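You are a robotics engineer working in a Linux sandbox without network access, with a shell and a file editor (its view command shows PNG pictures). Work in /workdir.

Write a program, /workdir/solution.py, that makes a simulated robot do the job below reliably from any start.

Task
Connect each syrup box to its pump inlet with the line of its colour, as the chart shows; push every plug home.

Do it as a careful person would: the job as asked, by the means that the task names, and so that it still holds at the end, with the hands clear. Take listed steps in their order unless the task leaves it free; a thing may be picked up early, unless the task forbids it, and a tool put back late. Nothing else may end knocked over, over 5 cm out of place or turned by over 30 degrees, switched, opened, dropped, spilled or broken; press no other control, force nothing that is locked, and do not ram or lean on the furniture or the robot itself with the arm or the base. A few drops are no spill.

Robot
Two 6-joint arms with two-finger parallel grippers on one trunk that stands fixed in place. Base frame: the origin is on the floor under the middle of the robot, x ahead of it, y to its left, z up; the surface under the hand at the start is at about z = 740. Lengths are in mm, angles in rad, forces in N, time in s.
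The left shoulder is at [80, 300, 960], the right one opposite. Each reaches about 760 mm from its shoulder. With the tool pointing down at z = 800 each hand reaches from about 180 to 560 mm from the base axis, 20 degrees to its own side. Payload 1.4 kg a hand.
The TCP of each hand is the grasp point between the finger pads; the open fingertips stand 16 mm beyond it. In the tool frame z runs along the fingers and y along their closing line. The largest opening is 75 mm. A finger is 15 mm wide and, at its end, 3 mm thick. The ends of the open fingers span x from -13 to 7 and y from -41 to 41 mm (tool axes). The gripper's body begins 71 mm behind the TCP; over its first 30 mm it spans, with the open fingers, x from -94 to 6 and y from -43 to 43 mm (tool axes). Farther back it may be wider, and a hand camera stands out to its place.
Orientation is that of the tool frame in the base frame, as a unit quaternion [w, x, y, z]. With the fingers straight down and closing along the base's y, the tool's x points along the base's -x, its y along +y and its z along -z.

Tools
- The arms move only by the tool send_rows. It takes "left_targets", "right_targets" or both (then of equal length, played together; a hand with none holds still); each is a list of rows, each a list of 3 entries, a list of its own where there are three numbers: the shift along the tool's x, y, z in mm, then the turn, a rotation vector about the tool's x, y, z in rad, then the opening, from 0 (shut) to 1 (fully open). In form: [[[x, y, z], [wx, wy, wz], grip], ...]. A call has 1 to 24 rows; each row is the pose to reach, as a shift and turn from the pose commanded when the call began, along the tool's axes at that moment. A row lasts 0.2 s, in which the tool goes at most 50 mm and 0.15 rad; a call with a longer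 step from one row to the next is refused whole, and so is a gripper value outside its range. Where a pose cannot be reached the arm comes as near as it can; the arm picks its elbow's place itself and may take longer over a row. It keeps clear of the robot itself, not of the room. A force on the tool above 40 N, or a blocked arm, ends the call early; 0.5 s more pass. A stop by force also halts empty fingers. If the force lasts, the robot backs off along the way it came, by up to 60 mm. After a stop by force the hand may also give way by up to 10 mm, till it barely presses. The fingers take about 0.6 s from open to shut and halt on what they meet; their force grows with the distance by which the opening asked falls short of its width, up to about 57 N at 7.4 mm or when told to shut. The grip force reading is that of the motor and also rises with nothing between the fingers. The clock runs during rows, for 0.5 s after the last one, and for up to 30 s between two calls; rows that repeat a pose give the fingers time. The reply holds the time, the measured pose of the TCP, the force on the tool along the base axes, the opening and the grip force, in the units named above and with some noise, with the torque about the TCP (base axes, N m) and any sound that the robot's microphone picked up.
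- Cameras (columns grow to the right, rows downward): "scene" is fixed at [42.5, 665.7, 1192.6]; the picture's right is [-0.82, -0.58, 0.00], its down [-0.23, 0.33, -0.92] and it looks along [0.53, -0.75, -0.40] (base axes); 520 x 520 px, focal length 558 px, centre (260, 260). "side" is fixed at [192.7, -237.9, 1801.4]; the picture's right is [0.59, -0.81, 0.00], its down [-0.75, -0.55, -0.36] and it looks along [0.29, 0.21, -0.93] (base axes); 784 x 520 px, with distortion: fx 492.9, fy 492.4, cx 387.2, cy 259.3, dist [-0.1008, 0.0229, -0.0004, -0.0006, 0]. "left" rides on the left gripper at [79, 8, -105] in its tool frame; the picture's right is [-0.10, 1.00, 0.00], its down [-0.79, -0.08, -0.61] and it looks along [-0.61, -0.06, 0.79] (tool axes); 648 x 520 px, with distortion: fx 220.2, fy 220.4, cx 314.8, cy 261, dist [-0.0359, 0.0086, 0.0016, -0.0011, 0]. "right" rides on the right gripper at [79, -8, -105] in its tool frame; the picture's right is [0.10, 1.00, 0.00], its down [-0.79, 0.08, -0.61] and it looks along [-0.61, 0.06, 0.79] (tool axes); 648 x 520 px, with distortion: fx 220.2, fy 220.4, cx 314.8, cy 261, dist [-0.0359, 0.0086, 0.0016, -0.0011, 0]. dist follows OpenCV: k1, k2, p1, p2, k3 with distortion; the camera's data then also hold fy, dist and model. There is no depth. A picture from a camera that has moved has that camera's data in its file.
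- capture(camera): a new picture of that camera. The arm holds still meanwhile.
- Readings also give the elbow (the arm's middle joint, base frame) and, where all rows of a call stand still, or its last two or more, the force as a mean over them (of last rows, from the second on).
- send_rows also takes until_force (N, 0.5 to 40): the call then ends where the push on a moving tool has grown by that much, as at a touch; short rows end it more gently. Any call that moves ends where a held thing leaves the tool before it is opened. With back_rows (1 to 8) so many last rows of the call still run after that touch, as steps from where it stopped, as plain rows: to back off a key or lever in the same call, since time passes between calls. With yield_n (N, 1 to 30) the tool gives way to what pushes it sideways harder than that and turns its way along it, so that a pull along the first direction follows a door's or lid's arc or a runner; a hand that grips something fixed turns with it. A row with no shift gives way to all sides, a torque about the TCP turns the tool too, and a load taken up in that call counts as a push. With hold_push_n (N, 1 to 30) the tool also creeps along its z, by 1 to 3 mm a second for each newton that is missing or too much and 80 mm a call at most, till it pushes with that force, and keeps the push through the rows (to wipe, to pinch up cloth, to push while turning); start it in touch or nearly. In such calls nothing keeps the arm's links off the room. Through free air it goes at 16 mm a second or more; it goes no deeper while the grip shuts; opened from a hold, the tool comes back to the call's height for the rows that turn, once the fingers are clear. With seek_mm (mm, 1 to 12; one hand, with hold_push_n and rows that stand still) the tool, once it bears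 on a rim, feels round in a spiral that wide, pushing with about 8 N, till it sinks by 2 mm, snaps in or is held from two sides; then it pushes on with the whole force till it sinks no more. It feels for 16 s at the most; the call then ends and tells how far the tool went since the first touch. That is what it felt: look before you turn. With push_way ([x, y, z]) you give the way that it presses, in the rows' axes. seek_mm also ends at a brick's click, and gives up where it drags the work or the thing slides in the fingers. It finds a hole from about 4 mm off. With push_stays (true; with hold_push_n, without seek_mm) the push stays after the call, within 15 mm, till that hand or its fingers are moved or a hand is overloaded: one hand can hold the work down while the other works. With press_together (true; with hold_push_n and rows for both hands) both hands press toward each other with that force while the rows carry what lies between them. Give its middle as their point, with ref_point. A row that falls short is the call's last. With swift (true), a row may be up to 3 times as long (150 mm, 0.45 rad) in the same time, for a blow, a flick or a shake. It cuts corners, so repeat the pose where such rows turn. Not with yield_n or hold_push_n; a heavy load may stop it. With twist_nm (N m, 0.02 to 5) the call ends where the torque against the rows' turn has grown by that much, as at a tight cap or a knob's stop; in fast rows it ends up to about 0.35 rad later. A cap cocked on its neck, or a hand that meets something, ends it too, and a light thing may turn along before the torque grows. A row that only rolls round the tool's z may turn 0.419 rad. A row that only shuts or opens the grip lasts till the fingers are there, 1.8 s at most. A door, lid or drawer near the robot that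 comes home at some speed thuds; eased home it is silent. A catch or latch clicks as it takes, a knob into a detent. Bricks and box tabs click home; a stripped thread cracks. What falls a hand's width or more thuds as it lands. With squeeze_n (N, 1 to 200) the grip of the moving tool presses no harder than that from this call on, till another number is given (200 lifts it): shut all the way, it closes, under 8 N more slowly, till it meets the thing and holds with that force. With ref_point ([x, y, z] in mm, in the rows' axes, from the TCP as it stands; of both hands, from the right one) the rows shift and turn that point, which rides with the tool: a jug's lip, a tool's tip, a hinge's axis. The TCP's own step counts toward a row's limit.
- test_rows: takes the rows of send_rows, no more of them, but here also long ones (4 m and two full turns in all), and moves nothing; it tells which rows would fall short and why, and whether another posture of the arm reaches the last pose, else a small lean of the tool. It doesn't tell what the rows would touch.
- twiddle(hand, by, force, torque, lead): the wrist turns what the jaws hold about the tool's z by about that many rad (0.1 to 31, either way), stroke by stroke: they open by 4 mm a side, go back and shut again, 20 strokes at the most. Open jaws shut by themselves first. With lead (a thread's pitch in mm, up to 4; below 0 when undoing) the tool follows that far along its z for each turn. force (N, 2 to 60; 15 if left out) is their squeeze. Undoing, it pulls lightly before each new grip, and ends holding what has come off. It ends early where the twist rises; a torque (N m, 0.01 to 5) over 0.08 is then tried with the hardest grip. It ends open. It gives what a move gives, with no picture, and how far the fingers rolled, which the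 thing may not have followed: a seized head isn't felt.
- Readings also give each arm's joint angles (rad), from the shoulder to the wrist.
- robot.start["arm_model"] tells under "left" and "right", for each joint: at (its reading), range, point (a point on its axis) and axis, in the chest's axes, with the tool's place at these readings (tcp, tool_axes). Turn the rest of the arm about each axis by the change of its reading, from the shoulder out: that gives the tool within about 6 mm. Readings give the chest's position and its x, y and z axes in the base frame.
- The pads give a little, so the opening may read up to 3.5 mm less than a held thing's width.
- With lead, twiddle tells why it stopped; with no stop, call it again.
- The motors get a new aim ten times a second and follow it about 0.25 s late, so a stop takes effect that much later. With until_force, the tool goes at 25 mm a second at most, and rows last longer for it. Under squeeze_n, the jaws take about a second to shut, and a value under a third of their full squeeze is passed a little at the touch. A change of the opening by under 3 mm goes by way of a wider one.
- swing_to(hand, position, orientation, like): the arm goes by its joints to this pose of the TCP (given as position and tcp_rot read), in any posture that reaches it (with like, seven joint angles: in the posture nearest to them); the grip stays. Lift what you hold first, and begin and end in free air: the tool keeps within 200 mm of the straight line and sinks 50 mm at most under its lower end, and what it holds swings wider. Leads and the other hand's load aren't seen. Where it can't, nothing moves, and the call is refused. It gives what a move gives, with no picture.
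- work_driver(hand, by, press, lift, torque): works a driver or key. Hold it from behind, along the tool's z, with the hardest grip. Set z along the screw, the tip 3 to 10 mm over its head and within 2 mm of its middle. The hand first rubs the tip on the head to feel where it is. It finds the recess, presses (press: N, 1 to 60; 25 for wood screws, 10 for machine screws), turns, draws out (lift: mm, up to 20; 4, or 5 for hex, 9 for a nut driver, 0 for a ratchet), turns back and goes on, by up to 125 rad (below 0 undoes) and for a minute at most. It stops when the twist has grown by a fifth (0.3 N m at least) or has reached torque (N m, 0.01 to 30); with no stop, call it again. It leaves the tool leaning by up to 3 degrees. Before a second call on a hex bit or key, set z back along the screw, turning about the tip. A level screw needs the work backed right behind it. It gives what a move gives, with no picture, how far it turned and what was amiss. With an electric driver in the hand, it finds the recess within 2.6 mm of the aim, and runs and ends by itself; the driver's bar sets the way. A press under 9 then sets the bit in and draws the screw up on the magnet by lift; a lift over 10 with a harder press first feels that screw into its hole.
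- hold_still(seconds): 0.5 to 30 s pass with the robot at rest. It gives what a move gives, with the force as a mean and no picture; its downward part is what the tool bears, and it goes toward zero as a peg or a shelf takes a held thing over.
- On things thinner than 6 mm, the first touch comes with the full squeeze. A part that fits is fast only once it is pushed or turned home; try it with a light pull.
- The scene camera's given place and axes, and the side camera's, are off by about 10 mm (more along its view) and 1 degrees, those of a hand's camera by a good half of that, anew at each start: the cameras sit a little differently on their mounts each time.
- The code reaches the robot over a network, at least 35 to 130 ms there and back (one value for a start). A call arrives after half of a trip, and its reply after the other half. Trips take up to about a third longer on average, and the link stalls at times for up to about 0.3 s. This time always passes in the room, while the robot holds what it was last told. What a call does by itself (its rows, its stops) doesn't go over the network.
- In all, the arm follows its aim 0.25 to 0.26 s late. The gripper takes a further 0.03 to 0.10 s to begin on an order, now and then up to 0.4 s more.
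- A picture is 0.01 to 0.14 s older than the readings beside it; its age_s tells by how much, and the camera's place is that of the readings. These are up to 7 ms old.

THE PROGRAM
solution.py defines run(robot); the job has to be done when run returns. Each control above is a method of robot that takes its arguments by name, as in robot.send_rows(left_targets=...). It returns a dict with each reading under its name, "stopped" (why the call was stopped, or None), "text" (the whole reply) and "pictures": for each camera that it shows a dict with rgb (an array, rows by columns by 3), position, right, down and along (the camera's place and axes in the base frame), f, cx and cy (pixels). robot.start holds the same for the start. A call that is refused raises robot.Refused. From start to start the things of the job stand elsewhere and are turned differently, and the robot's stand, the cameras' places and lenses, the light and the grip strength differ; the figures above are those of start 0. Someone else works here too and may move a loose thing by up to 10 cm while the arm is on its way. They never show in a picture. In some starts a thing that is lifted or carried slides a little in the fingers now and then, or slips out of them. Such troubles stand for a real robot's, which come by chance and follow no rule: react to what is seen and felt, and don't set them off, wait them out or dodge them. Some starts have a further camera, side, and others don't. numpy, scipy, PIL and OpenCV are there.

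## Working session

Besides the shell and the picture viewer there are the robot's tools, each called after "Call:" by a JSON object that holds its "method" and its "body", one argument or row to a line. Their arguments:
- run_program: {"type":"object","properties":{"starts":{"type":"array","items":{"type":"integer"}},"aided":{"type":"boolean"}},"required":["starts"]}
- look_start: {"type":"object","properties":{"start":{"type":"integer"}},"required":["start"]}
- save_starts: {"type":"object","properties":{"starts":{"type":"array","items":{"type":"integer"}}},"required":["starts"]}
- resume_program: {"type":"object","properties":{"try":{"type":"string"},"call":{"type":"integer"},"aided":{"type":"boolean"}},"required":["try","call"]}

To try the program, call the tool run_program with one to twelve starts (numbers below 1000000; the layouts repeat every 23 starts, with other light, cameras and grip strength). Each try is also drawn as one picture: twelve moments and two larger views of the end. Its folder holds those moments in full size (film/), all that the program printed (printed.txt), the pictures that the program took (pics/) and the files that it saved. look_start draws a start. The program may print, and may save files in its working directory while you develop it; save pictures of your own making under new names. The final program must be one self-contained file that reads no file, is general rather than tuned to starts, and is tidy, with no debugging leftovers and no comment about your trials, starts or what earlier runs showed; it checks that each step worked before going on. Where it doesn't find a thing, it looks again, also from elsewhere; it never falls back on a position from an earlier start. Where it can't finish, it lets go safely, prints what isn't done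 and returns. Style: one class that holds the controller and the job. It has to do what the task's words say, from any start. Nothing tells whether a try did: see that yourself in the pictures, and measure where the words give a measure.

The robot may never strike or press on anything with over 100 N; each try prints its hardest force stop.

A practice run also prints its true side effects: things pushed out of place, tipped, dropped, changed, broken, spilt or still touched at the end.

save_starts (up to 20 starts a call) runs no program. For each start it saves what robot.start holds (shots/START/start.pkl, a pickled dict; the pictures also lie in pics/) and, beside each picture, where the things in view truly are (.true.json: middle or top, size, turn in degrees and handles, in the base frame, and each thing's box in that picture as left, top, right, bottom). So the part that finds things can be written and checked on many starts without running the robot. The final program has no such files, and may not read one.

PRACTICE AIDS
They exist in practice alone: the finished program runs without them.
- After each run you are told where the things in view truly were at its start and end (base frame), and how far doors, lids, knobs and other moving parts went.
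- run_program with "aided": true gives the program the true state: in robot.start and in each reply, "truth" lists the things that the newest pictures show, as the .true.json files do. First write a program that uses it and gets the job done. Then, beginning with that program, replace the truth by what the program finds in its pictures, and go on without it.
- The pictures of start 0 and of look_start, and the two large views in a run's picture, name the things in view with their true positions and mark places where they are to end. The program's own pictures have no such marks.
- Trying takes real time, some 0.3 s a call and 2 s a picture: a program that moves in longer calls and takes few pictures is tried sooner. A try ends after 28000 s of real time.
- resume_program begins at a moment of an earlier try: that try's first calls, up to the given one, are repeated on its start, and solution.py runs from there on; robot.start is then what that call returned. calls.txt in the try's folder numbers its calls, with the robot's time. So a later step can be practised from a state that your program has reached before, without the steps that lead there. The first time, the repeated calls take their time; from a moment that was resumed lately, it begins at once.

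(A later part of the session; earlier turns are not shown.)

```bash
cd /workdir && cat parts/6handle.py
```

```text
    # ---------------------------------------------------------------- handling

    def look_for(self, arm, plug):
        """Looks for a plug close by; gives the picture, and the plug as it lies now or None."""
        view = self.look(arm)
        self.map_table(view)
        near = [(seen.quality - np.linalg.norm(seen.centre - plug.centre) / 100, seen)
                for seen in self.find_plugs(view, plug.colour)
                if seen.quality > 0.75 and np.linalg.norm(seen.centre - plug.centre) < 130]
        log(' look_for', self.robot.n, [(p.centre - plug.centre, round(self.heading_of(p.axis) / DEG), round(p.quality, 2), round(p.fit, 2)) for _, p in near])
        return view, max(near, key=lambda pair: pair[0])[1] if near else None

    def hover(self, plug, port, grasp):
        """Goes over a plug and looks at it; gives it as it lies now, and a grasp or None."""
        arm = grasp.arm
        for _ in range(3):
            arm.opening = grasp.opening
            if not self.travel(arm, self.grasp_pose(plug, grasp, HOVER)):
                break
            view, plug = self.look_for(arm, plug)
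            grasp = plug and self.choose_grasp(plug, port, [arm])
            if not grasp:
                break
            (here, turn), (there, wanted) = self.pose(arm), self.grasp_pose(plug, grasp, HOVER)
            if (np.linalg.norm(there - here) < 25
                    and np.linalg.norm(self.turn_of(turn.T @ wanted)) < 0.4):
                self.mind_hoses(view, plug, grasp)
                return plug, grasp
        return plug, None

    def mind_hoses(self, view, plug, grasp):
        """Narrows a grasp, or keeps it over the hoses, if any lie where the fingers come down."""
        lines = sum(view.loose[colour] for colour in COLOURS if colour != plug.colour)
        position, turn = self.grasp_pose(plug, grasp, 3)
        along = self.squared(plug, grasp)[1]
        asides = np.outer((1, -1), np.arange(10, grasp.opening / 2 + 5)).ravel()
        spots = (position + turn @ TIP + asides[:, None, None] * np.cross(Z, along)
                 + np.arange(-6, 9, 2)[:, None] * grasp.sense * along)
        shares = self.sample(lines, self.project(view, spots)).mean(axis=1)
        free = np.abs(asides[shares > 0.2]).min(initial=99)
        if free < 99:
            grasp.opening = 26 + 17 * abs(grasp.skew)
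        grasp.height = OVER_HOSES if free < 15 else ON_TABLE
        if free < 99: log('  hoses', free)

    def clasp(self, plug, grasp):
        """Lowers the fingers round a plug; they stay shut only if they hold its barrel alone."""
        arm = grasp.arm
        rise = 11 * abs(np.sin(grasp.lean))
        for height in (grasp.height, OVER_HOSES + (grasp.height > 0) * 2):
            self.move(arm, self.grasp_pose(plug, grasp, height + rise), pace=6, learn=False)
            width = self.grip(arm, 0)
            log('  clasp', self.robot.n, G(grasp), height, (self.pose(arm)[0] - self.grasp_pose(plug, grasp, height + rise)[0]) @ self.turn(self.heading_of(plug.axis) * Z), 'width', width)
            if HELD_WIDTH[0] < width < HELD_WIDTH[1]:
                position, turn = self.pose(arm)
                if height == ON_TABLE:
                    position[2] = TABLE + rise - (turn @ TIP)[2]
                centre, axis = self.squared(plug, grasp)
                arm.held = Record(colour=plug.colour, lay=plug,
                                  centre=(centre - position) @ turn * [1, 0, 1],
                                  axis=self.unit(axis @ turn * [1, 0, 1]))
                break
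            self.grip(arm, grasp.opening)
            if width < HELD_WIDTH[0]:
                break

    def pick(self, plug, port, grasp):
        """Picks up a plug; gives the grasp that holds it, or None."""
        plug, grasp = self.hover(plug, port, grasp)
        if not grasp:
            return None
        arm, close = grasp.arm, self.grasp_pose(plug, grasp, 26)
        arm.opening = grasp.opening
        if self.move(arm, close, pace=20) and np.linalg.norm(self.pose(arm)[0] - close[0]) < 16:
            self.clasp(plug, grasp)
        else: log('  not lowered', self.pose(arm)[0] - close[0])
        self.move(arm, self.grasp_pose(plug, grasp, 50), pace=18)
        return grasp if self.holds(arm) else None

    def holds(self, arm):
        return bool(arm.held) and self.reading[arm.name + "_opening"] > HELD_WIDTH[0]

    def let_go(self, arm, retreat):
        """Opens the fingers and draws them back."""
        self.grip(arm, 30)
        arm.held = None
        position, turn = self.pose(arm)
        self.move(arm, (position + retreat, turn), pace=15)

    def set_down(self, arm, port):
        """Lays what the hand holds on the table, if it can where it suits its port."""
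        spot = self.choose_spot(arm, port) if self.holds(arm) else None
        log(' set_down', self.robot.n, spot and (spot.centre, round(self.heading_of(spot.axis) / DEG)), self.reading[arm.name + '_opening'])
        if spot:
            position, turn = self.held_pose(arm.held, spot.centre, spot.axis)
            self.travel(arm, (position + 35 * Z, turn), CARRY_PACE)
        position, turn = self.pose(arm)
        lowest = min((turn @ TIP)[2], (turn @ arm.held.centre)[2] - BARREL_RADIUS)
        for height in (0, 15, 30):
            pose = np.r_[position[:2], TABLE + height - lowest], turn
            if self.reading[arm.name + "_opening"] > 2 and self.fits(arm, pose, 30, 2):
                self.move(arm, pose, pace=12, learn=False)
                break
        self.let_go(arm, 45 * Z)

    def tug(self, colour, end):
        """Pinches a line near an end that cannot be taken, and draws that into the open."""
        own = cv2.GaussianBlur(self.ground[colour], (0, 0), 1.5)
        dx, dy = np.gradient(own)
        across = np.arctan2(*(cv2.GaussianBlur(product, (0, 0), 4)
                              for product in (2 * dx * dy, dx * dx - dy * dy))) / 2
        distances = np.linalg.norm(GRID - end, axis=2)
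        costs = distances + 400 * self.crowding(colour)
        for centre, _ in self.failed:
            costs += 80 * (np.linalg.norm(GRID - centre, axis=2) < 25)
        middle = self.row() - 130
        cells = np.argwhere((own > 0.55) & (distances > 50) & (np.abs(GRID[..., 0] - middle) < 110))
        cells = sorted(map(tuple, cells), key=lambda cell: costs[cell])[:800:8]
        for cell, arm, sense, tilt in itertools.product(cells, self.arms.values(), (1, -1), (0.1, TILT)):
            hose = Record(centre=GRID[cell], axis=self.level(across[cell] + np.pi / 2))
            grasp = Record(sense=sense, tilt=tilt, lean=0.0, skew=0.0)
            position, turn = self.grasp_pose(hose, grasp, 0)
            pull = 70 * self.unit(hose.centre - end) * [1, 1, 0] + (middle - end[0]) * X
            pull[0] = np.clip(hose.centre[0] + pull[0], middle - 70, middle + 60) - hose.centre[0]
            over, drawn = (position + HOVER * Z, turn), (position + pull + 25 * Z, turn)
            if not all(self.fits(arm, pose, 36, 4, 0.02) for pose in ((position, turn), over, drawn)):
                continue
            log('TUG', self.robot.n, colour, end, hose.centre, pull, arm.name)
            self.failed.append((hose.centre, None))
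            self.make_way(arm, position, drawn[0])
            arm.opening = 36
            if self.travel(arm, over):
                self.move(arm, (position + ON_TABLE * Z, turn), pace=12, learn=False)
                if self.grip(arm, 0) > 2:
                    self.move(arm, (position + 40 * Z, turn), drawn,
                              (position + pull + 6 * Z, turn), pace=15, learn=False)
                log('  width', self.reading[arm.name + '_opening'])
                self.let_go(arm, 45 * Z)
            return

    def measure_hold(self, view, pitch=False):
        """Finds how the plug lies between the fingers. Its barrel's rear face shows as a disc
        of deep colour; for its pitch, its front rim has to stand before a socket's pale ring."""
        held, (position, turn) = view.arm.held, view.tool
        frame = np.array([held.axis, Y, np.cross(held.axis, Y)])
        middle = held.centre * [1, 0, 1]
        shifts = np.moveaxis(np.mgrid[-18:13:2.0, -1.5:1.6:0.3, -9:9.1:0.25], 0, 3)

        def rim(name, end, angles, radius):
            spokes = np.outer(np.cos(angles * DEG), frame[2]) + np.outer(np.sin(angles * DEG), Y)
            points = (middle + end * BARREL_END * held.axis + shifts @ frame
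                      + radius * spokes[:, None, None, None])
            return self.sample(view.maps[name], self.project(view, position + points @ turn.T))

        inner, outer = (rim("pale", -1, np.linspace(-145, 145, 24), r) for r in (7.9, 9.3))
        rear = np.tanh((outer - inner) / 0.9).mean(axis=0)
        inner, outer = (rim("grey", 1, np.linspace(-49, 49, 11), r) for r in (8.0, 9.6))
        inner, outer = np.array([inner, outer]) / (np.percentile(outer, 95) + 1)
        front = (np.tanh((outer - inner) / 0.4) - 4 * np.clip(inner - 0.5, 0, 1)).mean(axis=0)
        rise = shifts[0, 0, :, 2] - shifts[0, 0, :, 2:]
        sight = (view.arm.camera[0] - middle) @ frame.T
        hidden = rise < 4 + 2 * BARREL_END * sight[2] / sight[0]
        scores = (rear[..., None] + 0.4 * pitch * np.where(hidden, 0.1, front[:, :, None])
                  - 0.01 * np.abs(rise) - np.abs(shifts) @ [[0.015], [0], [0.005]])
        best = np.unravel_index(scores.argmax(), scores.shape)
        log('  hold', self.robot.n, shifts[best[:3]], rise[best[2:]], scores.max().round(2))
        held.centre = middle + (shifts[best[:3]] + Z * rise[best[2:]] / 2) @ frame
        held.axis = self.unit(2 * BARREL_END * held.axis + rise[best[2:]] * frame[2])

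    def tip_offset(self, arm, port):
        """How deep the held plug's tip is in a port, and how far aside and above."""
        position, turn = self.pose(arm)
        tip = position + turn @ (arm.held.centre + NOZZLE_END * arm.held.axis)
        return (tip - self.socket(port.front, port.index)[0]) @ self.front(port.front)[1]

    def present(self, arm, port):
        """Holds the plug before its port, or beside it if that is hidden, and measures both."""
        arm.strain = np.zeros(6)
        for aside in (0, 70 * arm.side, -70 * arm.side):
            pose = self.port_pose(arm.held, port, 45, (aside, 10 + abs(aside) / 2))
            if not (self.travel(arm, pose, CARRY_PACE) and self.holds(arm)):
                return False
            self.loosen(port.front, 2, 0.02)
            view = self.look(arm, search=True)
            log(' present', self.robot.n, port.front in view.seen, self.state[self.slots[port.front]], H(self, arm))
            if port.front in view.seen:
                self.measure_hold(view)
                return self.serves(arm, port, arm.held) and (
                    abs(self.tip_offset(arm, port)[1]) < 35
                    or self.travel(arm, self.port_pose(arm.held, port, 45, (0, 10)), CARRY_PACE))
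        return False

    def line_up(self, arm, port, run_up):
        """Brings the plug's tip close before its port, looking as it goes.

        Gives False if the port is lost from sight or a caught line holds the hand back.
        """
        if not self.move(arm, self.port_pose(arm.held, port, 20), pace=20):
            return False
        for gap, gain, tolerance in ((11, 0.85, 4.0), (5, 0.55, 1.5)):
            for _ in range(3):
                if not self.land(arm, self.port_pose(arm.held, port, gap, AIM), run_up, gain):
                    return False
                astray = np.linalg.norm(self.tip_offset(arm, port)[1:] - AIM)
                if astray < tolerance:
                    break
                log('  astray', self.tip_offset(arm, port).round())
            if astray > 2 * tolerance:
                return False
            self.loosen(port.front, 0.5, 0.005)
            view = self.look(arm)
            log('  gap', gap, self.robot.n, port.front in view.seen, self.tip_offset(arm, port), arm.strain * 1000)
        self.measure_hold(view, pitch=True)
        return port.front in view.seen and self.holds(arm)

    def touch(self, arm, port, offset, run_up):
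        """Runs the plug's tip against a socket, and so learns how far off the plug is held."""
        for _ in range(4):
            if not self.land(arm, self.port_pose(arm.held, port, -OVERRUN, offset), run_up, 0):
                break
            depth = self.tip_offset(arm, port)[0]
            log('  peck', self.robot.n, offset, self.tip_offset(arm, port))
            sight = arm.held.centre - arm.camera[0]
            arm.held.centre = arm.held.centre - depth * sight / (sight @ arm.held.axis)
            if depth < OVERRUN - 1.7:
                return self.holds(arm)
        return False

    def bear(self, arm, port, offset, force):
        """Pushes the held plug along its port with a force; gives its tip's offset then."""
        pose = self.port_pose(arm.held, port, -self.tip_offset(arm, port)[0], offset)
        self.press(arm, pose, arm.held.centre + NOZZLE_END * arm.held.axis,
                   force * self.socket(port.front, port.index)[1])
        log('   F', force, self.tip_offset(arm, port), self.reading[arm.name + '_force'], self.snapped)
        return self.tip_offset(arm, port)

    def push(self, arm, port, offset, entered=False):
        """Pushes harder and harder till the plug snaps home; False if it would not go in."""
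        force, depths, self.snapped = 3.0, [self.tip_offset(arm, port)[0]], False
        while force < 25 and len(depths) < 25 and self.holds(arm) and not self.snapped:
            depth, *aside = self.bear(arm, port, offset, force)
            depths.append(depth)
            entered = entered or depth - depths[1] > 3.1
            if force >= 10 and not entered:
                break
            offset = aside + np.clip(offset - aside, -2.5, 2.5)
            force += 3.5 * (depth - depths[-2] < 3.5)
        self.relax(arm)
        port.done = self.snapped
        return entered or port.done

    def sticks(self, arm, port):
        """Whether the held plug withstands a light pull."""
        before = self.tip_offset(arm, port)
        after = self.bear(arm, port, before[1:], -2.5)
        self.relax(arm)
        return before[0] - after[0] < 4.5

    def leave(self, arm, port):
        """Lets go of a plug in its port; a box may have slid back under the push."""
        port.filled = True
        self.follow(port, self.tip_offset(arm, port)[0] - NOZZLE_END + BARREL_END)
        self.let_go(arm, 30 * Z - 12 * self.socket(port.front, port.index)[1])

    def follow(self, port, slide):
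        if port.front != "pump":
            way = self.socket(port.front)[1]
            self.state[self.slots[port.front]][:2] += max(slide, 0) * way[:2]
            self.loosen(port.front, 5, 0.08)

    def plug_in(self, arm, port):
        """Feels for the socket with the held plug and pushes it in, or else draws it back."""
        if not self.present(arm, port):
            return
        run_up = self.run_up(arm, self.port_pose(arm.held, port, 0),
                             arm.held.centre + NOZZLE_END * arm.held.axis,
                             self.socket(port.front, port.index)[1])
        lined_up, drift = False, np.zeros(2)
        for count, wanted in enumerate(AIM + PECKS, 1):
            offset = wanted - lined_up * drift
            if not ((lined_up or self.line_up(arm, port, run_up))
                    and self.touch(arm, port, offset, run_up)):
                break
            drift[0] = 0.7 * np.clip(self.tip_offset(arm, port)[1] - offset[0], -8, 8)
            gave_way = self.push(arm, port, offset)
            depth = self.tip_offset(arm, port)[0]
            if port.done or gave_way and self.sticks(arm, port) or not self.holds(arm):
                return self.leave(arm, port)
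            lined_up = not gave_way and count % 5 > 0 and abs(drift[0]) < 3
            if gave_way:
                self.follow(port, depth)
                if not self.present(arm, port):
                    break
        self.move(arm, self.port_pose(arm.held, port, 45), pace=12)

    def push_home(self, port):
        """Takes hold of a plug that sticks in its port, and pushes it home."""
        arm = max(self.arms.values(), key=lambda arm: arm.side * self.seat(port)[0][1])
        held = self.ideal_hold(port.colour)
        log('HANDLE', self.robot.n, self.reading['clock'], port.colour, port.front, 'push_home')
        self.make_way(arm, self.seat(port)[0])
        arm.opening = 32
        if not self.travel(arm, self.port_pose(held, port, 15, (0, 45))):
            return
        self.loosen(port.front, 2, 0.02)
        plug = self.plug_at(self.look(arm), port)
        log('  at', plug.fit, plug.centre - self.seat(port)[0])
        position, turn = self.held_pose(held, plug.centre - 2 * plug.axis, self.seat(port)[1])
        port.filled = plug.fit > SEEN
        if not (port.filled and self.move(arm, (position + 25 * Z, turn), (position, turn), pace=10)):
            return
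        if HELD_WIDTH[0] < self.grip(arm, 0) < HELD_WIDTH[1] + 1:
            arm.held = held
            self.push(arm, port, self.tip_offset(arm, port)[1:], entered=True)
            port.pushes += 1
        self.let_go(arm, 30 * Z - 12 * plug.axis)
```

```bash
cd /workdir && cat parts/5plan.py parts/7job.py
```

```text
    # ---------------------------------------------------------------- planning

    def hand_shape(self, arm, joints, opening):
        """Centres and radii of balls that stand for a hand, and for the plug in it."""
        position, turn, pivots, _ = self.forward(arm, joints + self.offsets(arm, joints))
        half = opening / 2
        edges = np.vstack([np.linspace((-13, half + 3, 16), (-55, half + 18, -36), 8),
                           np.linspace((-55, half + 18, -36), (-94, half + 28, -57), 6),
                           np.linspace((-55, half + 4, -36), (-94, half + 8, -57), 6),
                           np.linspace((-20, half + 15, -22), (-44, half + 30, -62), 5),
                           np.linspace((6, half + 3, 16), (8, half + 31, -62), 8),
                           np.linspace((-94, 0, -71), (-94, 43, -71), 3),
                           list(itertools.product((-94, -44, 6), [43], (-71, -101)))])
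        balls = [(*point, 0) for point in np.vstack([edges, edges * [1, -1, 1]])]
        balls += [(*WRIST, 36), (*WRIST + 36 * Z, 36), (*arm.camera[0], 26), (35, 0, -105, 12)]
        if arm.held:
            balls += [(*arm.held.centre + along * arm.held.axis, 0) for along in (-25, 12)]
        balls = np.array(balls)
        wrist = position + turn @ WRIST
        shaft = self.unit(pivots[4] - wrist)
        lid = 85 * shaft + 30 * SPOKES[::3, 1:] @ [turn[:, 2], np.cross(shaft, turn[:, 2])]
        return (np.vstack([position + balls[:, :3] @ turn.T, wrist + 55 * shaft, wrist + lid]),
                np.r_[balls[:, 3], 34, [5] * len(lid)])

    def clearance(self, arm, joints, opening):
        """How far a hand keeps from boxes, pump and seated plugs, and its body from the table."""
        centres, radii = self.hand_shape(arm, joints, opening)
        blocks = [(name, SIZES[name] * [0.5, 0, 0.5], SIZES[name] / 2) for name in self.found]
        blocks += [(port.front, (-27, INLET_PITCH * (2 - port.index), SOCKET_HEIGHT), (27, 9, 9))
                   for port in self.ports if port.done]
        least = np.min((centres[:, 2] - radii - TABLE)[radii > 0])
        for name, middle, half in blocks:
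            foot, axes = self.front(name)
            out = np.abs((centres - foot) @ axes - middle) - half
            gaps = np.linalg.norm(np.maximum(out, 0), axis=1) + np.minimum(out.max(axis=1), 0)
            least = min(least, np.min(gaps - radii))
        return least

    def fits(self, arm, pose, opening, room, margin=0.0):
        """Whether the hand reaches a pose and has room there."""
        joints = self.joints_for(arm, pose, margin) if arm.side * pose[0][1] > -200 else None
        return joints is not None and self.clearance(arm, joints, opening) > room

    def travel(self, arm, goal, pace=35.0):
        """Goes to a pose by the lowest way that keeps clear; False if it did not get there."""
        start, last = self.pose(arm), self.joints_for(arm, goal)
        if last is None:
            return False
        opening = max(arm.opening, self.reading[arm.name + "_opening"])
        room = min(22, *(self.clearance(arm, joints, opening) for joints in (arm.joints, last))) - 2
        ways = [[self.joints_for(arm, (np.r_[place[:2] - back * X[:2], TABLE + height], turn))
                 for place, turn in (start, goal) if place[2] < TABLE + height - 10 or back]
                for height, back in itertools.product((HOVER, 120, 190, 260), (0, 40, 80))]
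        for way in sorted(ways, key=lambda way: sum(joints is None for joints in way)):
            way = [joints for joints in way if joints is not None] + [last]
            if all(self.clearance(arm, joints, opening) > room
                   for a, b in zip([arm.joints, *way], way) for joints in self.steps(arm, a, b, 20)):
                return (self.drive(arm, way, pace)
                        and np.linalg.norm(self.pose(arm)[0] - goal[0]) < 45)
        log(' NO WAY', self.robot.n, start[0], goal[0], room)
        return False

    def squared(self, plug, grasp):
        """Centre and axis of a lying plug once fingers that close askew have turned it."""
        axis = self.level(self.heading_of(plug.axis) + grasp.skew)
        return plug.centre + 7 * (axis - plug.axis), axis

    def grasp_pose(self, plug, grasp, height):
        """The pose with the fingertips round a lying plug and so high over the table."""
        centre, axis = self.squared(plug, grasp)
        heading = self.heading_of(grasp.sense * axis)
        turn = self.attitude(heading, grasp.tilt, grasp.lean)
        up = -self.attitude(heading, 0, grasp.lean)[:, 2]
        tips = centre - GRASP_BEHIND * grasp.tilt / TILT * self.level(heading)
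        return tips + up * (TABLE + height - tips[2]) / up[2] - turn @ TIP, turn

    def ideal_hold(self, colour):
        turn = self.attitude(0, TILT)
        return Record(colour=colour, axis=X @ turn,
                      centre=TIP + np.array([GRASP_BEHIND, 0, BARREL_RADIUS]) @ turn)

    def held_pose(self, held, centre, axis):
        """The pose that brings a held plug to a place, with the fingers closing level."""
        aside = self.unit(np.cross(Z, axis)) * np.sign(held.axis @ [-1, 0, 1])
        turn = (np.c_[axis, aside, np.cross(axis, aside)]
                @ np.array([held.axis, Y, np.cross(held.axis, Y)]))
        return centre - turn @ held.centre, turn

    def port_pose(self, held, port, gap, offset=(0, 0)):
        """The pose with a held plug's tip so far before a port, and aside and above by offset."""
        mouth, way = self.socket(port.front, port.index)
        shift = self.front(port.front)[1] @ [-gap - NOZZLE_END, *offset]
        return self.held_pose(held, mouth + shift, way)

    def serves(self, arm, port, held=None):
        """Whether an arm can push a plug home, held as it is or else as it should be."""
        room, margin = (-2, 0.0) if held else (-30, 0.04)
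        held = held or self.ideal_hold(port.colour)
        return all(self.fits(arm, self.port_pose(held, port, gap), 17, room, margin)
                   for gap in (BARREL_END - NOZZLE_END, 20))

    def choose_grasp(self, plug, port, arms):
        """The best way to pick up a plug; it is direct if it serves to push the plug home."""
        options = []
        for arm in arms:
            serves = self.serves(arm, port)
            for sense, tilt, lean, (skew, opening) in itertools.product(
                    (1, -1), (40, 25, 10, -5), (0, 10, -10, 20, -20),
                    ((0, 33), (0, 26), (13, 35), (-13, 35), (26, 39), (-26, 39))):
                style = arm.name, sense, tilt
                direct = serves and sense == 1 and tilt * DEG == TILT
                cost = (abs(lean) + abs(skew)) / 30 + (opening < 30) / 2
                if not direct:
                    cost += 3 + abs(tilt - 25) / 50 + (sense < 0) + (not serves) / 2
                options.append(Record(
                    arm=arm, sense=sense, tilt=tilt * DEG, lean=lean * DEG, skew=skew * DEG,
                    opening=opening, direct=direct, style=style,
                    cost=cost + 2 * self.setbacks(plug, style)))
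        beyond = set()
        for grasp in sorted(options, key=lambda option: option.cost):
            if (grasp.style, grasp.skew) in beyond:
                continue
            poses = [self.grasp_pose(plug, grasp, height) for height in (0, 35, HOVER)]
            if not grasp.lean and not self.fits(grasp.arm, poses[0], 0, -np.inf, -0.2):
                beyond.add((grasp.style, grasp.skew))
            elif all(self.fits(grasp.arm, pose, grasp.opening, 1 if grasp.opening < 30 else 4, 0.02)
                     for pose in poses):
                return grasp
        return None

    def setbacks(self, plug, style=None):
        """How often picking has failed at this plug's place, in one style or in any."""
        return sum(np.linalg.norm(centre - plug.centre) < 20 and style in (None, tried)
                   for centre, tried in self.failed)

    def crowding(self, colour):
        """How much of the other lines lies round each cell of the grid."""
        return cv2.GaussianBlur(sum(self.ground[other] for other in COLOURS if other != colour),
                                (0, 0), 10 / GRID_STEP)

    def on_grid(self, values, points):
        return self.sample(values, (np.atleast_2d(points) - GRID[0, 0])[:, 1::-1] / GRID_STEP)

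    def choose_spot(self, arm, port):
        """A free place to lay the held plug, where it can be taken so as to be pushed home."""
        here, facing = arm.held.lay.centre, arm.held.lay.axis
        places = np.mgrid[50:191:20, -540:541:20, -180:180:15].reshape(3, -1)
        centres = np.c_[self.row() - places[0], places[1], 0 * places[0] + TABLE + BARREL_RADIUS]
        axes = np.array([self.level(heading * DEG) for heading in places[2]])
        # The springy hose should trail straight behind the plug.
        trails = (centres - here + 150 * facing) * [1, 1, 0]
        costs = (np.linalg.norm((centres - here)[:, :2], axis=1) / 150
                 + np.linalg.norm(centres - self.seat(port)[0], axis=1) / 500
                 + np.maximum(150 - np.sum(trails * axes, axis=1), 0) / 150
                 + 2 * (1 - np.sum(self.unit(trails) * axes, axis=1)))
        crowding = self.crowding(port.colour)
        for along in (-25, 0, 25):
            costs += 8 * self.on_grid(crowding, centres + along * axes)
        for other in self.ports:
            if other.colour == port.colour and other.done:
                spans = np.linalg.norm(centres - 100 * axes - self.seat(other)[0] + 100 * X, axis=1)
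                costs += np.maximum(spans - (LINE_LENGTH - 150), 0) / 10
        takers = [taker for taker in self.arms.values() if self.serves(taker, port)]
        fallback = None
        for i in np.argsort(costs)[:2500]:
            spot = Record(colour=port.colour, centre=centres[i], axis=axes[i])
            over = self.held_pose(arm.held, spot.centre + 12 * Z, spot.axis)
            if not self.fits(arm, over, 30, 10, 0.03):
                continue
            poses = [self.grasp_pose(spot, Record(sense=1, tilt=TILT, lean=0.0, skew=skew), 0)
                     for skew in (0.2, -0.2)]
            if any(self.fits(taker, pose, 35, 8, 0.1) for taker in takers for pose in poses):
                return spot
            if not fallback and np.linalg.norm((spot.centre - here)[:2]) > 80:
                fallback = spot
        return fallback

    def row(self):
        """The x of the row of fronts."""
        return np.median([self.front(name)[0][0] for name in self.found])

    # --------------------------------------------------------------------- job

    def station(self, arm, x, y, z, heading, tilt):
        """Goes to a place over the table; y and heading (in degrees) count toward its side."""
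        return self.travel(arm, (np.array([x, arm.side * y, z], float),
                                 self.attitude(arm.side * heading * DEG, tilt * DEG)))

    def make_way(self, arm, *places):
        """Takes the other hand aside if an arm is to go far over to its side."""
        for other in self.arms.values():
            reach = max(other.side * place[1] for place in places)
            if other is not arm and other.side * self.pose(other)[0][1] < reach + 280:
                self.station(other, 340, min(reach + 320, 500), 940, 0, 15)

    def look_from(self, arm, *place):
        if self.station(arm, *place) and arm.opening < 75:
            self.grip(arm, 75)
        view = self.look(arm, search=True)
        self.map_table(view)
        return view

    def survey(self):
        """Calibrates the cameras, finds boxes and pump, and reads the chart."""
        for arm in self.arms.values():
            self.rest(arm)
            self.station(arm, *APART)
        for arm in self.arms.values():
            for place in SURVEY:
                if self.calibrate_mount(self.snap(arm)):
                    break
                self.station(arm, *place)
        for attempt, places in enumerate((SURVEY, FARTHER_OUT, SURVEY)):
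            for arm in self.arms.values():
                for place in places:
                    self.look_from(arm, *place)
                if "pump" in self.found:
                    x, y, _ = self.front("pump")[0]
                    self.look_from(arm, x - 80, 230, 830, 0, 38)
                    if not self.inlets():
                        aside = max(arm.side * (y - 80), 40) + 50 * attempt
                        self.read_chart(self.look_from(arm, x - 50, aside, 1090, 0, 60))
                self.look_from(arm, *OUTLOOKS[0])
            if self.inlets() and len(self.found) == len(FRONTS):
                break
        for colour, inlet in (self.inlets() or {}).items():
            self.ports += [Record(colour=colour, front=front, index=index, done=False,
                                  filled=False, missed=0, tries=0, pushes=0)
                           for front, index in ((colour, 2), ("pump", inlet))
                           if colour in self.found]

    def check_port(self, views, port):
        """Notes whether a plug sticks in a port; one that is seen to be gone is to do again."""
        centre = self.seat(port)[0]
        fits = [self.plug_at(view, port).fit for view in views
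                if np.linalg.norm(centre - view.eye) < 520
                and self.in_sight(view, self.plug_corners(*self.seat(port)), view.hand).all()]
        if fits:
            port.filled = max(fits) > SEEN
            port.missed = port.missed + 1 if port.done and max(fits) < 0.12 else 0
            if port.missed: log('  missed', port.colour, port.front, fits)
            if port.missed > 1:
                port.done = False

    def scan(self, outlook):
        """Looks over the table with both hands; gives each loose plug with its port."""
        views = [self.look_from(arm, *outlook)
                 for arm in sorted(self.arms.values(), key=lambda arm: self.pose(arm)[0][2])]
        for port in self.ports:
            self.check_port(views, port)
        pairs = []
        for colour in COLOURS:
            self.ground[colour] = np.max(
                [self.sample(view.loose[colour], self.project(view, GRID + 4 * Z))
                 * (view.arm.side * GRID[..., 1] > -80) for view in views], axis=0)
            ports = [port for port in self.ports
                     if port.colour == colour and not (port.done or port.filled)]
            if not ports:
                continue
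            seen = [plug for view in views for plug in self.find_plugs(view, colour)]
            plugs = []
            for plug in sorted(seen, key=lambda plug: plug.distance / 2000 - plug.quality):
                if plug.quality > 0.7 and all(
                        np.linalg.norm(plug.centre - other.centre) > 25 for other in plugs):
                    plugs.append(plug)
            plugs = plugs[:len(ports)]
            order = min(itertools.permutations(ports), key=lambda order: sum(
                (plug.centre[1] - self.seat(port)[0][1]) ** 2 for plug, port in zip(plugs, order)))
            pairs += zip(plugs, order)
        return pairs

    def choose(self, pairs):
        """The plug to take next, with its port and its grasp or None.

        First come plugs that other lines might push off the table or against a front. Else the
        work goes from the pump outward, as a connected line hangs before the inner boxes.
        """
        options = []
        for plug, port in pairs:
            if self.setbacks(plug) > 4:
                continue
            grasp = None
            if self.setbacks(plug) != 2:
                grasp = self.choose_grasp(plug, port, self.arms.values())
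            log('   ?', plug.colour, port.front, plug.centre.round(), round(self.heading_of(plug.axis) / DEG), round(plug.quality, 2), G(grasp))
            covers = sum(np.all(np.abs(other.centre - self.seat(port)[0] + 30 * X)[:2] < 65)
                         for other, _ in pairs if other is not plug)
            ends = sorted(self.front(name)[0][1] for name in (port.front, "pump"))
            inner = sum(ends[0] < self.front(other.front)[0][1] < ends[1] for _, other in pairs)
            out = self.row() - plug.centre[0]
            cost = ((grasp.cost + 4 * covers * grasp.direct if grasp else 4.5)
                    + 1.5 * port.tries + 2 * self.setbacks(plug) + 6 * max(1.2 - plug.quality, 0)
                    + 5 * self.on_grid(self.crowding(plug.colour), plug.centre - 8 * plug.axis)[0]
                    + 1.5 * (port.front != "pump") + 2.5 * (inner > 0)
                    - 1.5 * (out < 80) - np.clip((out - 160) / 10, 0, 5))
            options.append((cost, plug, port, grasp))
        return min(options, key=lambda option: option[0])[1:] if options else None

    def handle(self, plug, port, grasp):
        """Takes a plug and pushes it home, or else brings it where it is easier to take."""
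        if not grasp:
            self.failed.append((plug.centre, None))
            return self.tug(plug.colour, plug.centre)
        arm, style = grasp.arm, grasp.style
        log('HANDLE', self.robot.n, self.reading['clock'], plug.colour, port.front, G(grasp))
        self.make_way(arm, plug.centre, self.seat(port)[0])
        grasp = self.pick(plug, port, grasp)
        if not grasp:
            self.failed.append((plug.centre, style))
            log(' PICK FAILED')
        else:
            port.tries += 1 if grasp.direct else 0.3
            if grasp.direct:
                self.plug_in(arm, port)
                log(' DONE' if port.done else ' INSERT FAILED', self.robot.n)
        if arm.held:
            self.set_down(arm, port)

    def fish(self, port, pairs):
        """Tugs at a line whose plug for a port is not in sight, far from its other end."""
        port.tries += 1
        line = GRID[(cv2.GaussianBlur(self.ground[port.colour], (0, 0), 1.5) > 0.5)
                    & (GRID[..., 0] < self.row())]
        others = [self.seat(other)[0] for other in self.ports
                  if other.colour == port.colour and other is not port]
        others += [plug.centre for plug, other in pairs
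                   if other.colour == port.colour and other is not port]
        if len(line):
            self.tug(port.colour, line[np.linalg.norm(line - others[-1], axis=1).argmax()])

    def work(self):
        """Looks and acts by turns; where there is nothing to take, it looks from elsewhere."""
        idle = 0
        while self.reading["clock"] < TIME_LIMIT and idle < 5 * len(OUTLOOKS):
            pairs = self.scan(OUTLOOKS[idle % len(OUTLOOKS)])
            left = [port for port in self.ports if not port.done and port.pushes < 3]
            if not left and not any(port.missed for port in self.ports):
                return
            stuck = [port for port in left if port.filled and port.tries < 8]
            choice = None if stuck else self.choose(pairs)
            idle = 0 if stuck or choice else idle + 1
            if stuck:
                stuck[0].tries += 1
                self.push_home(stuck[0])
            elif choice:
                self.handle(*choice)
            elif left and idle % len(OUTLOOKS) == 1 and idle > 1:
                self.fish(min(left, key=lambda port: port.tries), pairs)

    def finish(self):
        """Takes the hands clear and tells what is not done."""
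        for arm in self.arms.values():
            if self.pose(arm)[0][2] < TABLE + 150:
                self.station(arm, *OUTLOOKS[0])
        missing = [f"{name} front not found" for name in FRONTS if name not in self.found]
        if not self.inlets():
            missing.append("chart not read")
        missing += [f"{port.colour} line not home in " + ("the pump" if port.front == "pump" else "its box")
                    for port in self.ports if not port.done]
        print("Not done: " + "; ".join(missing) if missing else "Every plug snapped home.")

    def run(self):
        try:
            self.survey()
            log((self.state[26:].reshape(6,3)*[1,1,57.3]).round().tolist(), self.inlets())
            self.work()
        finally:
            self.finish()
```

```bash
cd /workdir && cat parts/2vision.py
```

```text
    # ---------------------------------------------------------------- pictures

    def snap(self, arm):
        """A new picture from a hand camera, turned upright, with its colour maps."""
        picture = self.robot.capture(camera=arm.name)["pictures"][arm.name]
        rgb = np.asarray(picture["rgb"])[::-1, ::-1].astype(np.float32)
        size = np.array(rgb.shape[1::-1])
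        view = Record(
            arm=arm, joints=arm.joints, opening=self.reading[arm.name + "_opening"], size=size,
            focal=np.array([picture["f"], picture.get("fy", picture["f"])]),
            centre=size - 1 - np.array([picture["cx"], picture["cy"]]),
            lens=np.array(picture.get("dist", np.zeros(5))) * [1, 1, -1, -1, 1])
        self.place_camera(view)
        self.mask_view(view)
        if arm.gains is None:
            arm.gains = self.balance(view, rgb)
        view.rgb = rgb * arm.gains
        view.maps = self.colour_maps(view.rgb, np.clip((rgb[..., 0] - 238) / 14, 0, 1))
        return view

    def balance(self, view, rgb):
        """A camera's gains that give the table under its hand a standard colour."""
        spots = np.mgrid[0:150:5, -150:150:5, 0:1].reshape(3, -1).T + [*view.tool[0][:2], TABLE]
        colours = self.sample(rgb, self.project(view, spots)) + 1
        unclipped = colours[colours[:, 0] <= max(240, np.percentile(colours[:, 0], 20))]
        tint = np.median(unclipped / unclipped[:, 2:], axis=0)
        return np.float32(TABLE_COLOUR / (tint * np.percentile(colours[:, 2], 75)))

    @staticmethod
    def colour_maps(rgb, glare):
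        """How well each pixel fits each colour, from 0 to 1."""
        def above(excess, blur):
            return np.clip(excess / blur + 0.5, 0, 1)

        smooth = cv2.GaussianBlur(rgb, (0, 0), 0.6)
        hue, saturation, value = cv2.split(cv2.cvtColor(smooth, cv2.COLOR_RGB2HSV))
        maps = {}
        for colour, (middle, tolerance, least) in COLOURS.items():
            if colour in ("orange", "yellow"):  # overexposure turns them greener
                middle, tolerance = middle + 5 * glare, tolerance + 4 * glare
            if colour == "orange":  # where it is as dim as cardboard it has to be purer
                least = np.clip(least + (200 - value) / 220, least, 0.73)
            maps[colour] = (above(tolerance - np.abs((hue - middle + 180) % 360 - 180), 3)
                            * above(saturation - least, 0.1) * above(value - 25, 15))
        near = np.ones((9, 9))
        grey = maps["grey"] = smooth.min(axis=2)
        maps["pale"] = np.log((grey + 12) ** 2 / (value + 12))
        maps["white"] = above(0.36 - saturation, 0.12)
        maps["bright"] = above(grey / (cv2.dilate(grey, near) + 1) - 0.7, 0.3)
        maps["dark"] = above(0.68 - value / (cv2.dilate(value, near) + 1), 0.3)
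        return maps

    def place_camera(self, view):
        arm = view.arm
        mount = self.state[arm.slot][7:]
        position, turn, view.pivots, view.hinges = self.forward(
            arm, view.joints + self.offsets(arm, view.joints))
        view.tool = position, turn
        view.eye = position + turn @ (arm.camera[0] + mount[:3])
        view.axes = turn @ self.turn(mount[3:]) @ arm.camera[1]

    @staticmethod
    def project(view, points):
        """Pixels of points; those out of sight fall outside the picture."""
        local = (points - view.eye) @ view.axes
        depth = np.maximum(local[..., 2], 0.4 * np.hypot(local[..., 0], local[..., 1]) + 1e-6)
        x, y = local[..., 0] / depth, local[..., 1] / depth
        k1, k2, p1, p2, k3 = view.lens
        r = x * x + y * y
        gain = 1 + r * (k1 + r * (k2 + r * k3))
        bent = np.stack([x * gain + 2 * p1 * x * y + p2 * (r + 2 * x * x),
                         y * gain + 2 * p2 * x * y + p1 * (r + 2 * y * y)], -1)
        return bent * view.focal + view.centre

    @staticmethod
    def rays(view, pixels):
        bent = (np.reshape(pixels, (-1, 1, 2)) - view.centre) / view.focal
        flat = cv2.undistortPoints(bent, np.eye(3), view.lens).reshape(-1, 2)
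        return np.c_[flat, np.ones(len(flat))] @ view.axes.T

    def on_level(self, view, pixels, height):
        rays = self.rays(view, pixels)
        return view.eye + rays * (height - view.eye[2]) / np.minimum(rays[:, 2:], -1e-3)

    @staticmethod
    def sample(image, pixels, outside=0.0):
        shape = pixels.shape[:-1]
        values = cv2.remap(image, pixels.reshape(shape[0], -1, 2).astype(np.float32), None,
                           cv2.INTER_LINEAR, borderValue=(outside,) * 3)
        return values.reshape(shape + image.shape[2:])

    @staticmethod
    def finger_outline(opening, side):
        """A finger's outer edge, its end and its inner front edge, in the tool frame."""
        lines = ([(5.7, 2.8, 15), (5.7, 7.55, -11.5), (5.7, 20.4, -42)],
                 [(5.2, 0.4, 16), (5.2, 1.4, 16)],
                 [(-16.1, 0.2, 5), (-50.4, 2.2, -35)])
        return [(np.array(line) + Y * opening / 2) * [1, side, 1] for line in lines]

    def cover(self, view, solids):
        """The pixels that convex solids cover, each given by its corners."""
        mask = np.zeros(view.size[::-1], np.float32)
        for corners in solids:
            if np.max((corners - view.eye) @ view.axes[:, 2]) > 30:
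                pixels = np.rint(self.project(view, corners)).astype(np.int32)
                cv2.fillConvexPoly(mask, cv2.convexHull(pixels), 1.0)
        return mask

    def plug_corners(self, centre, axis):
        aside = self.unit(np.cross(Z, axis))
        spokes = SPOKES[:, 1:] @ [aside, np.cross(axis, aside)]
        return centre + np.vstack([along * axis + radius * spokes for along, radius in (
            (BARREL_END, BARREL_RADIUS), (-BARREL_END, BARREL_RADIUS), (FERRULE_END - 10, 3))])

    def mask_view(self, view):
        """Notes the pixels that the camera's own gripper covers, and plugs off the table."""
        position, turn = view.tool
        parts = [np.array(list(itertools.product((-90, 8), (-46, 46), (-62, -190))), float)]
        for side in (1, -1):
            root = np.array([(8, 31, -62), (8, 31, -78), (8, 2, -62), (-90, 2, -71),
                             (-90, 28, -71), (5.7, 0, 16), (-8, 0, 13), (5.7, 7.5, -11.5)])
            outer, end, inner = self.finger_outline(view.opening, side)
            parts += [(root + Y * view.opening / 2) * [1, side, 1],
                      np.vstack([outer[:2], end, inner])]
        hand = self.cover(view, [position + part @ turn.T for part in parts])
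        plugs = [self.seat(port) for port in self.ports if port.done]
        if view.arm.held:
            plugs.append((position + turn @ view.arm.held.centre, turn @ view.arm.held.axis))
        raised = self.cover(view, [self.plug_corners(*plug) for plug in plugs])
        view.hand = cv2.dilate(hand, np.ones((5, 5)))
        view.hidden = np.maximum(view.hand, cv2.dilate(raised, np.ones((3, 3))))

    def in_sight(self, view, points, mask):
        return self.sample(mask, self.project(view, points), 1.0) < 0.5

    def find_edges(self, view, inside, points, along, outward, reach):
        """Looks across a model outline for the place where the map called inside ends.

        Gives the pixels found, the outline's normals in the picture, and which are sure.
        """
        pixels = self.project(view, points)
        normals = self.unit((self.project(view, points + 0.1 * along) - pixels)[:, ::-1] * [1, -1])
        out = self.project(view, points + 0.1 * outward) - pixels
        normals *= np.sign(np.sum(out * normals, axis=1, keepdims=True))
        steps = np.arange(-reach - 2, reach + 2.01, 0.5)
        across = pixels[:, None] + steps[:, None] * normals[:, None]
        rgb, member = self.sample(view.rgb, across), self.sample(view.maps[inside], across)
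        slope = np.linalg.norm(rgb[:, 4:] + rgb[:, 3:-1] - rgb[:, 1:-3] - rgb[:, :-4], axis=2) / 2
        before, middle, after = slope[:, 1:-3], slope[:, 2:-2], slope[:, 3:-1]
        drop = (member[:, :-8] - member[:, 8:]) * (middle >= np.maximum(before, after))
        score = drop * np.sqrt(middle) * np.exp(-0.5 * (steps[4:-4] / reach) ** 2)
        best = np.arange(len(points)), score.argmax(axis=1)
        bend = np.minimum(before - 2 * middle + after, -1e-6)[best]
        shift = steps[4:-4][best[1]] + 0.25 * np.clip((before - after)[best] / bend, -1, 1)
        found = pixels + shift[:, None] * normals
        framed = np.all((found > 3) & (found < view.size - 4), axis=1)
        return found, normals, framed & (drop[best] > 0.4) & (middle[best] > 7)

    def misfit(self, view, points, found, normals):
        """Distances from found edges in pixels, and their change with the points' places."""
        probes = self.project(view, points + 0.01 * np.array([0 * X, X, Y, Z])[:, None])
        distances = np.sum((probes - found) * normals, axis=2)
        return distances[0], (distances[1:] - distances[0]).T / 0.01

    # ------------------------------------------------------------- calibration

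    def front(self, name):
        """The foot of a front's middle, and its axes: x leads into the box or pump."""
        x, y, heading = self.state[self.slots[name]]
        return np.array([x, y, TABLE]), self.turn(heading * Z)

    def socket(self, name, index=2):
        """A socket's mouth and the way into it; the pump's count from the left."""
        foot, axes = self.front(name)
        return foot + axes @ [0, INLET_PITCH * (2 - index), SOCKET_HEIGHT], axes[:, 0]

    def seat(self, port):
        """Centre and axis of the barrel of a plug that is home."""
        mouth, way = self.socket(port.front, port.index)
        return mouth - BARREL_END * way, way

    @staticmethod
    def front_outline(name):
        """Rings and label of a front in its own axes: (map, points, outward directions)."""
        if name == "pump":
            rings = [12 * SPOKES + [0, INLET_PITCH * i, SOCKET_HEIGHT] for i in range(-2, 3)]
            return [("bright", np.vstack(rings), np.vstack([SPOKES] * 5))]
        label = np.vstack([np.linspace((0, -50, 128.3), (0, 50, 128.3), 20),
                           np.linspace((0, -50, 90.4), (0, 50, 90.4), 20),
                           np.linspace((0, 54.3, 95), (0, 54.3, 124), 8),
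                           np.linspace((0, -54.3, 95), (0, -54.3, 124), 8)])
        return [("white", 14.4 * SPOKES + SOCKET_HEIGHT * Z, SPOKES),
                (name, label, np.repeat([Z, -Z, Y, -Y], [20, 20, 8, 8], axis=0))]

    def match_front(self, view, name, reach):
        foot, axes = self.front(name)
        rows, expected = [np.zeros((0, 7))], 0
        for inside, local, outward in self.front_outline(name):
            points = foot + local @ axes.T
            shown = self.in_sight(view, points, view.hidden)
            shown &= np.linalg.norm(points - view.eye, axis=1) < SIGHT
            shown &= self.unit(points - view.eye) @ axes[:, 0] > 0.25
            if shown.any():
                found, normals, sure = self.find_edges(
                    view, inside, points, np.cross(outward, X) @ axes.T, outward @ axes.T, reach)
                rows.append(np.c_[local, found, normals][sure & shown])
                expected += shown.sum()
        return Record(name=name, rows=np.vstack(rows), expected=expected)

    def match_fingers(self, view, reach):
        position, turn = view.tool
        rows = []
        for side in (1, -1):
            lines = self.finger_outline(view.opening, side)
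            for line, outward, count in zip(lines, (side * Y, Z, -side * Y), (14, 3, 14)):
                for a, b in zip(line, line[1:]):
                    local = np.linspace(a, b, count)
                    found, normals, sure = self.find_edges(
                        view, "dark", position + local @ turn.T, turn @ self.unit(b - a),
                        turn @ outward, reach)
                    rows.append(np.c_[local, found, normals][sure])
        return Record(name="fingers", rows=np.vstack(rows), expected=90)

    def equations(self, view, match):
        """A match's misfit and its change with the calibration and the joints' slack."""
        origin, axes = view.tool if match.name == "fingers" else self.front(match.name)
        points = origin + match.rows[:, :3] @ axes.T
        misfit, rates = self.misfit(view, points, match.rows[:, 3:5], match.rows[:, 5:])
        table = np.zeros((len(points), len(self.state) + 6))
        own = table[:, view.arm.slot]
        own[:, 7:10] = -rates @ view.tool[1]
        own[:, 10:] = np.cross(rates, points - view.eye) @ view.tool[1]
        if match.name != "fingers":
            for j in range(6):
                own[:, j] = np.cross(rates, points - view.pivots[j]) @ view.hinges[j]
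            own[:, 6] = own[:, 1] * self.reach_of(view.arm, view.joints)
            table[:, -6:] = own[:, :6]
            table[:, self.slots[match.name]] = np.c_[rates[:, :2],
                                                     np.cross(points - origin, rates)[:, 2]]
        return misfit, table

    def adjust(self, view, rounds):
        """One robust Kalman update of the calibration from a picture.

        Each round is a function that matches the model anew and the misfit to allow in it.
        Gives the names of the matches that fit in the end, and of those that do not.
        """
        arm, count = view.arm, len(self.state)
        prior = np.r_[self.state, np.zeros(6)]
        stiffness = np.zeros((count + 6, count + 6))
        stiffness[:count, :count] = np.linalg.inv(self.spread)
        stiffness[count:, count:] = np.diag(JOINT_SLACK ** -2)
        for matcher, allowed in rounds:
            matches = [match for match in matcher() if match.expected]
            for _ in range(2):
                now = np.r_[self.state, arm.slack]
                normal, pull = stiffness.copy(), stiffness @ (prior - now)
                for match in matches:
                    match.misfit, table = self.equations(view, match)
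                    weighted = table.T / (1 + (match.misfit / allowed) ** 2) ** 2 / 0.4 ** 2
                    normal += weighted @ table
                    pull -= weighted @ match.misfit
                now += np.linalg.solve(normal, pull)
                self.state, arm.slack = now[:count], now[count:]
                self.place_camera(view)
        self.spread = np.linalg.inv(normal)[:count, :count]
        good = {m.name for m in matches if np.sum(np.abs(m.misfit) < 0.5) > 0.5 * m.expected}
        return good, {m.name for m in matches} - good

    def calibrate_mount(self, view):
        """Finds how the camera sits on its gripper from the open fingers in its picture."""
        saved = self.state.copy(), self.spread
        outlines = [self.finger_outline(view.opening, side) for side in (1, -1)]
        inner, outer = [], []
        for side, (edge, end, front) in zip((1, -1), outlines):
            for line, outward in ((edge[:2], side * Y), (edge[1:], side * Y), (front, -side * Y)):
                inner += list(np.linspace(*line, 8) - 1.5 * outward)
                outer += list(np.linspace(*line, 8) + 2.5 * outward)
        shifts = np.array(list(itertools.product(np.arange(-18, 18.1, 1.5), repeat=3)))
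        shade = np.log(view.rgb.max(axis=2) + 10)
        dark, light = (self.sample(shade, self.project(
            view, view.tool[0] + (np.array(points) - shifts[:, None]) @ view.tool[1].T))
            for points in (inner, outer))
        self.state[view.arm.slot][7:10] += shifts[np.clip(light - dark, -0.5, 0.5).sum(1).argmax()]
        self.place_camera(view)
        good, _ = self.adjust(view, [(lambda r=r: [self.match_fingers(view, r)], r / 2)
                                     for r in (4, 3, 2)])
        if not good:
            self.state, self.spread = saved
        self.place_camera(view)
        self.mask_view(view)
        return bool(good)

    def find_rings(self, view):
        """Pixels of the sockets seen from above: {front: [(index, pixel), ...]}."""
        grey = np.log(view.maps["grey"] + 10)
        pit = cv2.GaussianBlur(grey, (0, 0), 3.0) - cv2.GaussianBlur(grey, (0, 0), 1.2)
        peaks = (pit == cv2.dilate(pit, np.ones((7, 7)))) & (pit > 0.08) & (view.hidden == 0)
        pixels = np.argwhere(peaks)[:, ::-1].astype(float)
        centres = self.on_level(view, pixels, TABLE + SOCKET_HEIGHT)

        def around(image, offsets):
            return self.sample(image, self.project(view, centres[:, None] + offsets))

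        ring = np.percentile(around(grey, 8.5 * SPOKES), 15, axis=1)
        beyond = np.percentile(around(grey, 18.5 * SPOKES), 70, axis=1)
        ringed = (ring > beyond + 0.2) & (ring > self.sample(grey, pixels) + 0.15)
        ringed &= np.linalg.norm(centres - view.eye, axis=1) < SIGHT
        label = np.array(list(itertools.product([0], range(-40, 41, 10), range(48, 82, 4))))
        rings = {}
        for colour in COLOURS:
            share = around(view.maps[colour], label).mean(axis=1) * ringed
            if share.max() > 0.3:
                rings[colour] = [(2, pixels[share.argmax()])]
        others = np.flatnonzero(ringed)
        for first, last in itertools.permutations(others, 2):
            span = centres[first] - centres[last]
            if abs(span[1] / (4 * INLET_PITCH) - 1) < 0.25 and abs(span[0]) < 80:
                row = np.linspace(centres[first], centres[last], 5)
                gaps = np.linalg.norm(row[:, None] - centres[others], axis=2)
                if gaps.min(axis=1).max() < 8:
                    rings["pump"] = list(enumerate(pixels[others[gaps.argmin(axis=1)]]))
        return rings

    def loosen(self, name, shift, turn):
        """Allows for a front having moved by about that much."""
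        self.spread = self.spread.copy()
        self.spread[self.slots[name], self.slots[name]] += np.diag([shift, shift, turn]) ** 2

    def register(self, view, names, rings):
        """Fits the calibration to the fronts in a picture, leaving out those that do not fit.

        Those in rings are sought there, the others where they were. Gives those that fit.
        """
        names = names | set(rings)
        saved = self.state, self.spread, view.arm.slack
        while True:
            self.state, self.spread, view.arm.slack = saved[0].copy(), *saved[1:]
            self.place_camera(view)
            anchors = [self.anchor(view, name, rings[name]) for name in rings if name in names]
            rounds = [(lambda: anchors, 100.0)] * (2 if anchors else 0)
            rounds += [(lambda r=r: [self.match_front(view, name, r) for name in sorted(names)],
                        r / 2) for r in (6, 4, 2.5, 1.5)]
            good, bad = self.adjust(view, rounds)
            if not bad:
                self.found |= good
                return good
            names -= bad

    def anchor(self, view, name, rings):
        """A match of a front's ring centres; the front is put there if it is new or has moved."""
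        pixels = np.array([pixel for _, pixel in rings])
        place = self.on_level(view, pixels, TABLE + SOCKET_HEIGHT).mean(axis=0)
        doubt = 500 * np.sqrt(np.trace(self.spread[view.arm.slot, view.arm.slot][:6, :6]))
        moved = view.seen or np.linalg.norm(place - self.socket(name)[0]) > 12 + doubt
        if name not in self.found or name != "pump" and moved:
            self.state[self.slots[name]] = place[0], place[1], 0.0
            self.loosen(name, 50, 0.2)
        rows = [[0, INLET_PITCH * (2 - index), SOCKET_HEIGHT, *pixel, *normal]
                for index, pixel in rings for normal in np.eye(2)]
        return Record(name=name, rows=np.array(rows), expected=len(rows))

    def look(self, arm, search=False):
        """Takes a picture and calibrates by it; with search it also finds new and moved fronts."""
        view = self.snap(arm)
        saved = self.state, self.spread
        view.seen = self.register(view, self.found, {})
        rings = self.find_rings(view) if search else {}
        rings = {name: pixels for name, pixels in rings.items() if name not in view.seen}
        if rings:
            self.state, self.spread = saved
            view.seen = self.register(view, view.seen or self.found, rings)
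        return view
```

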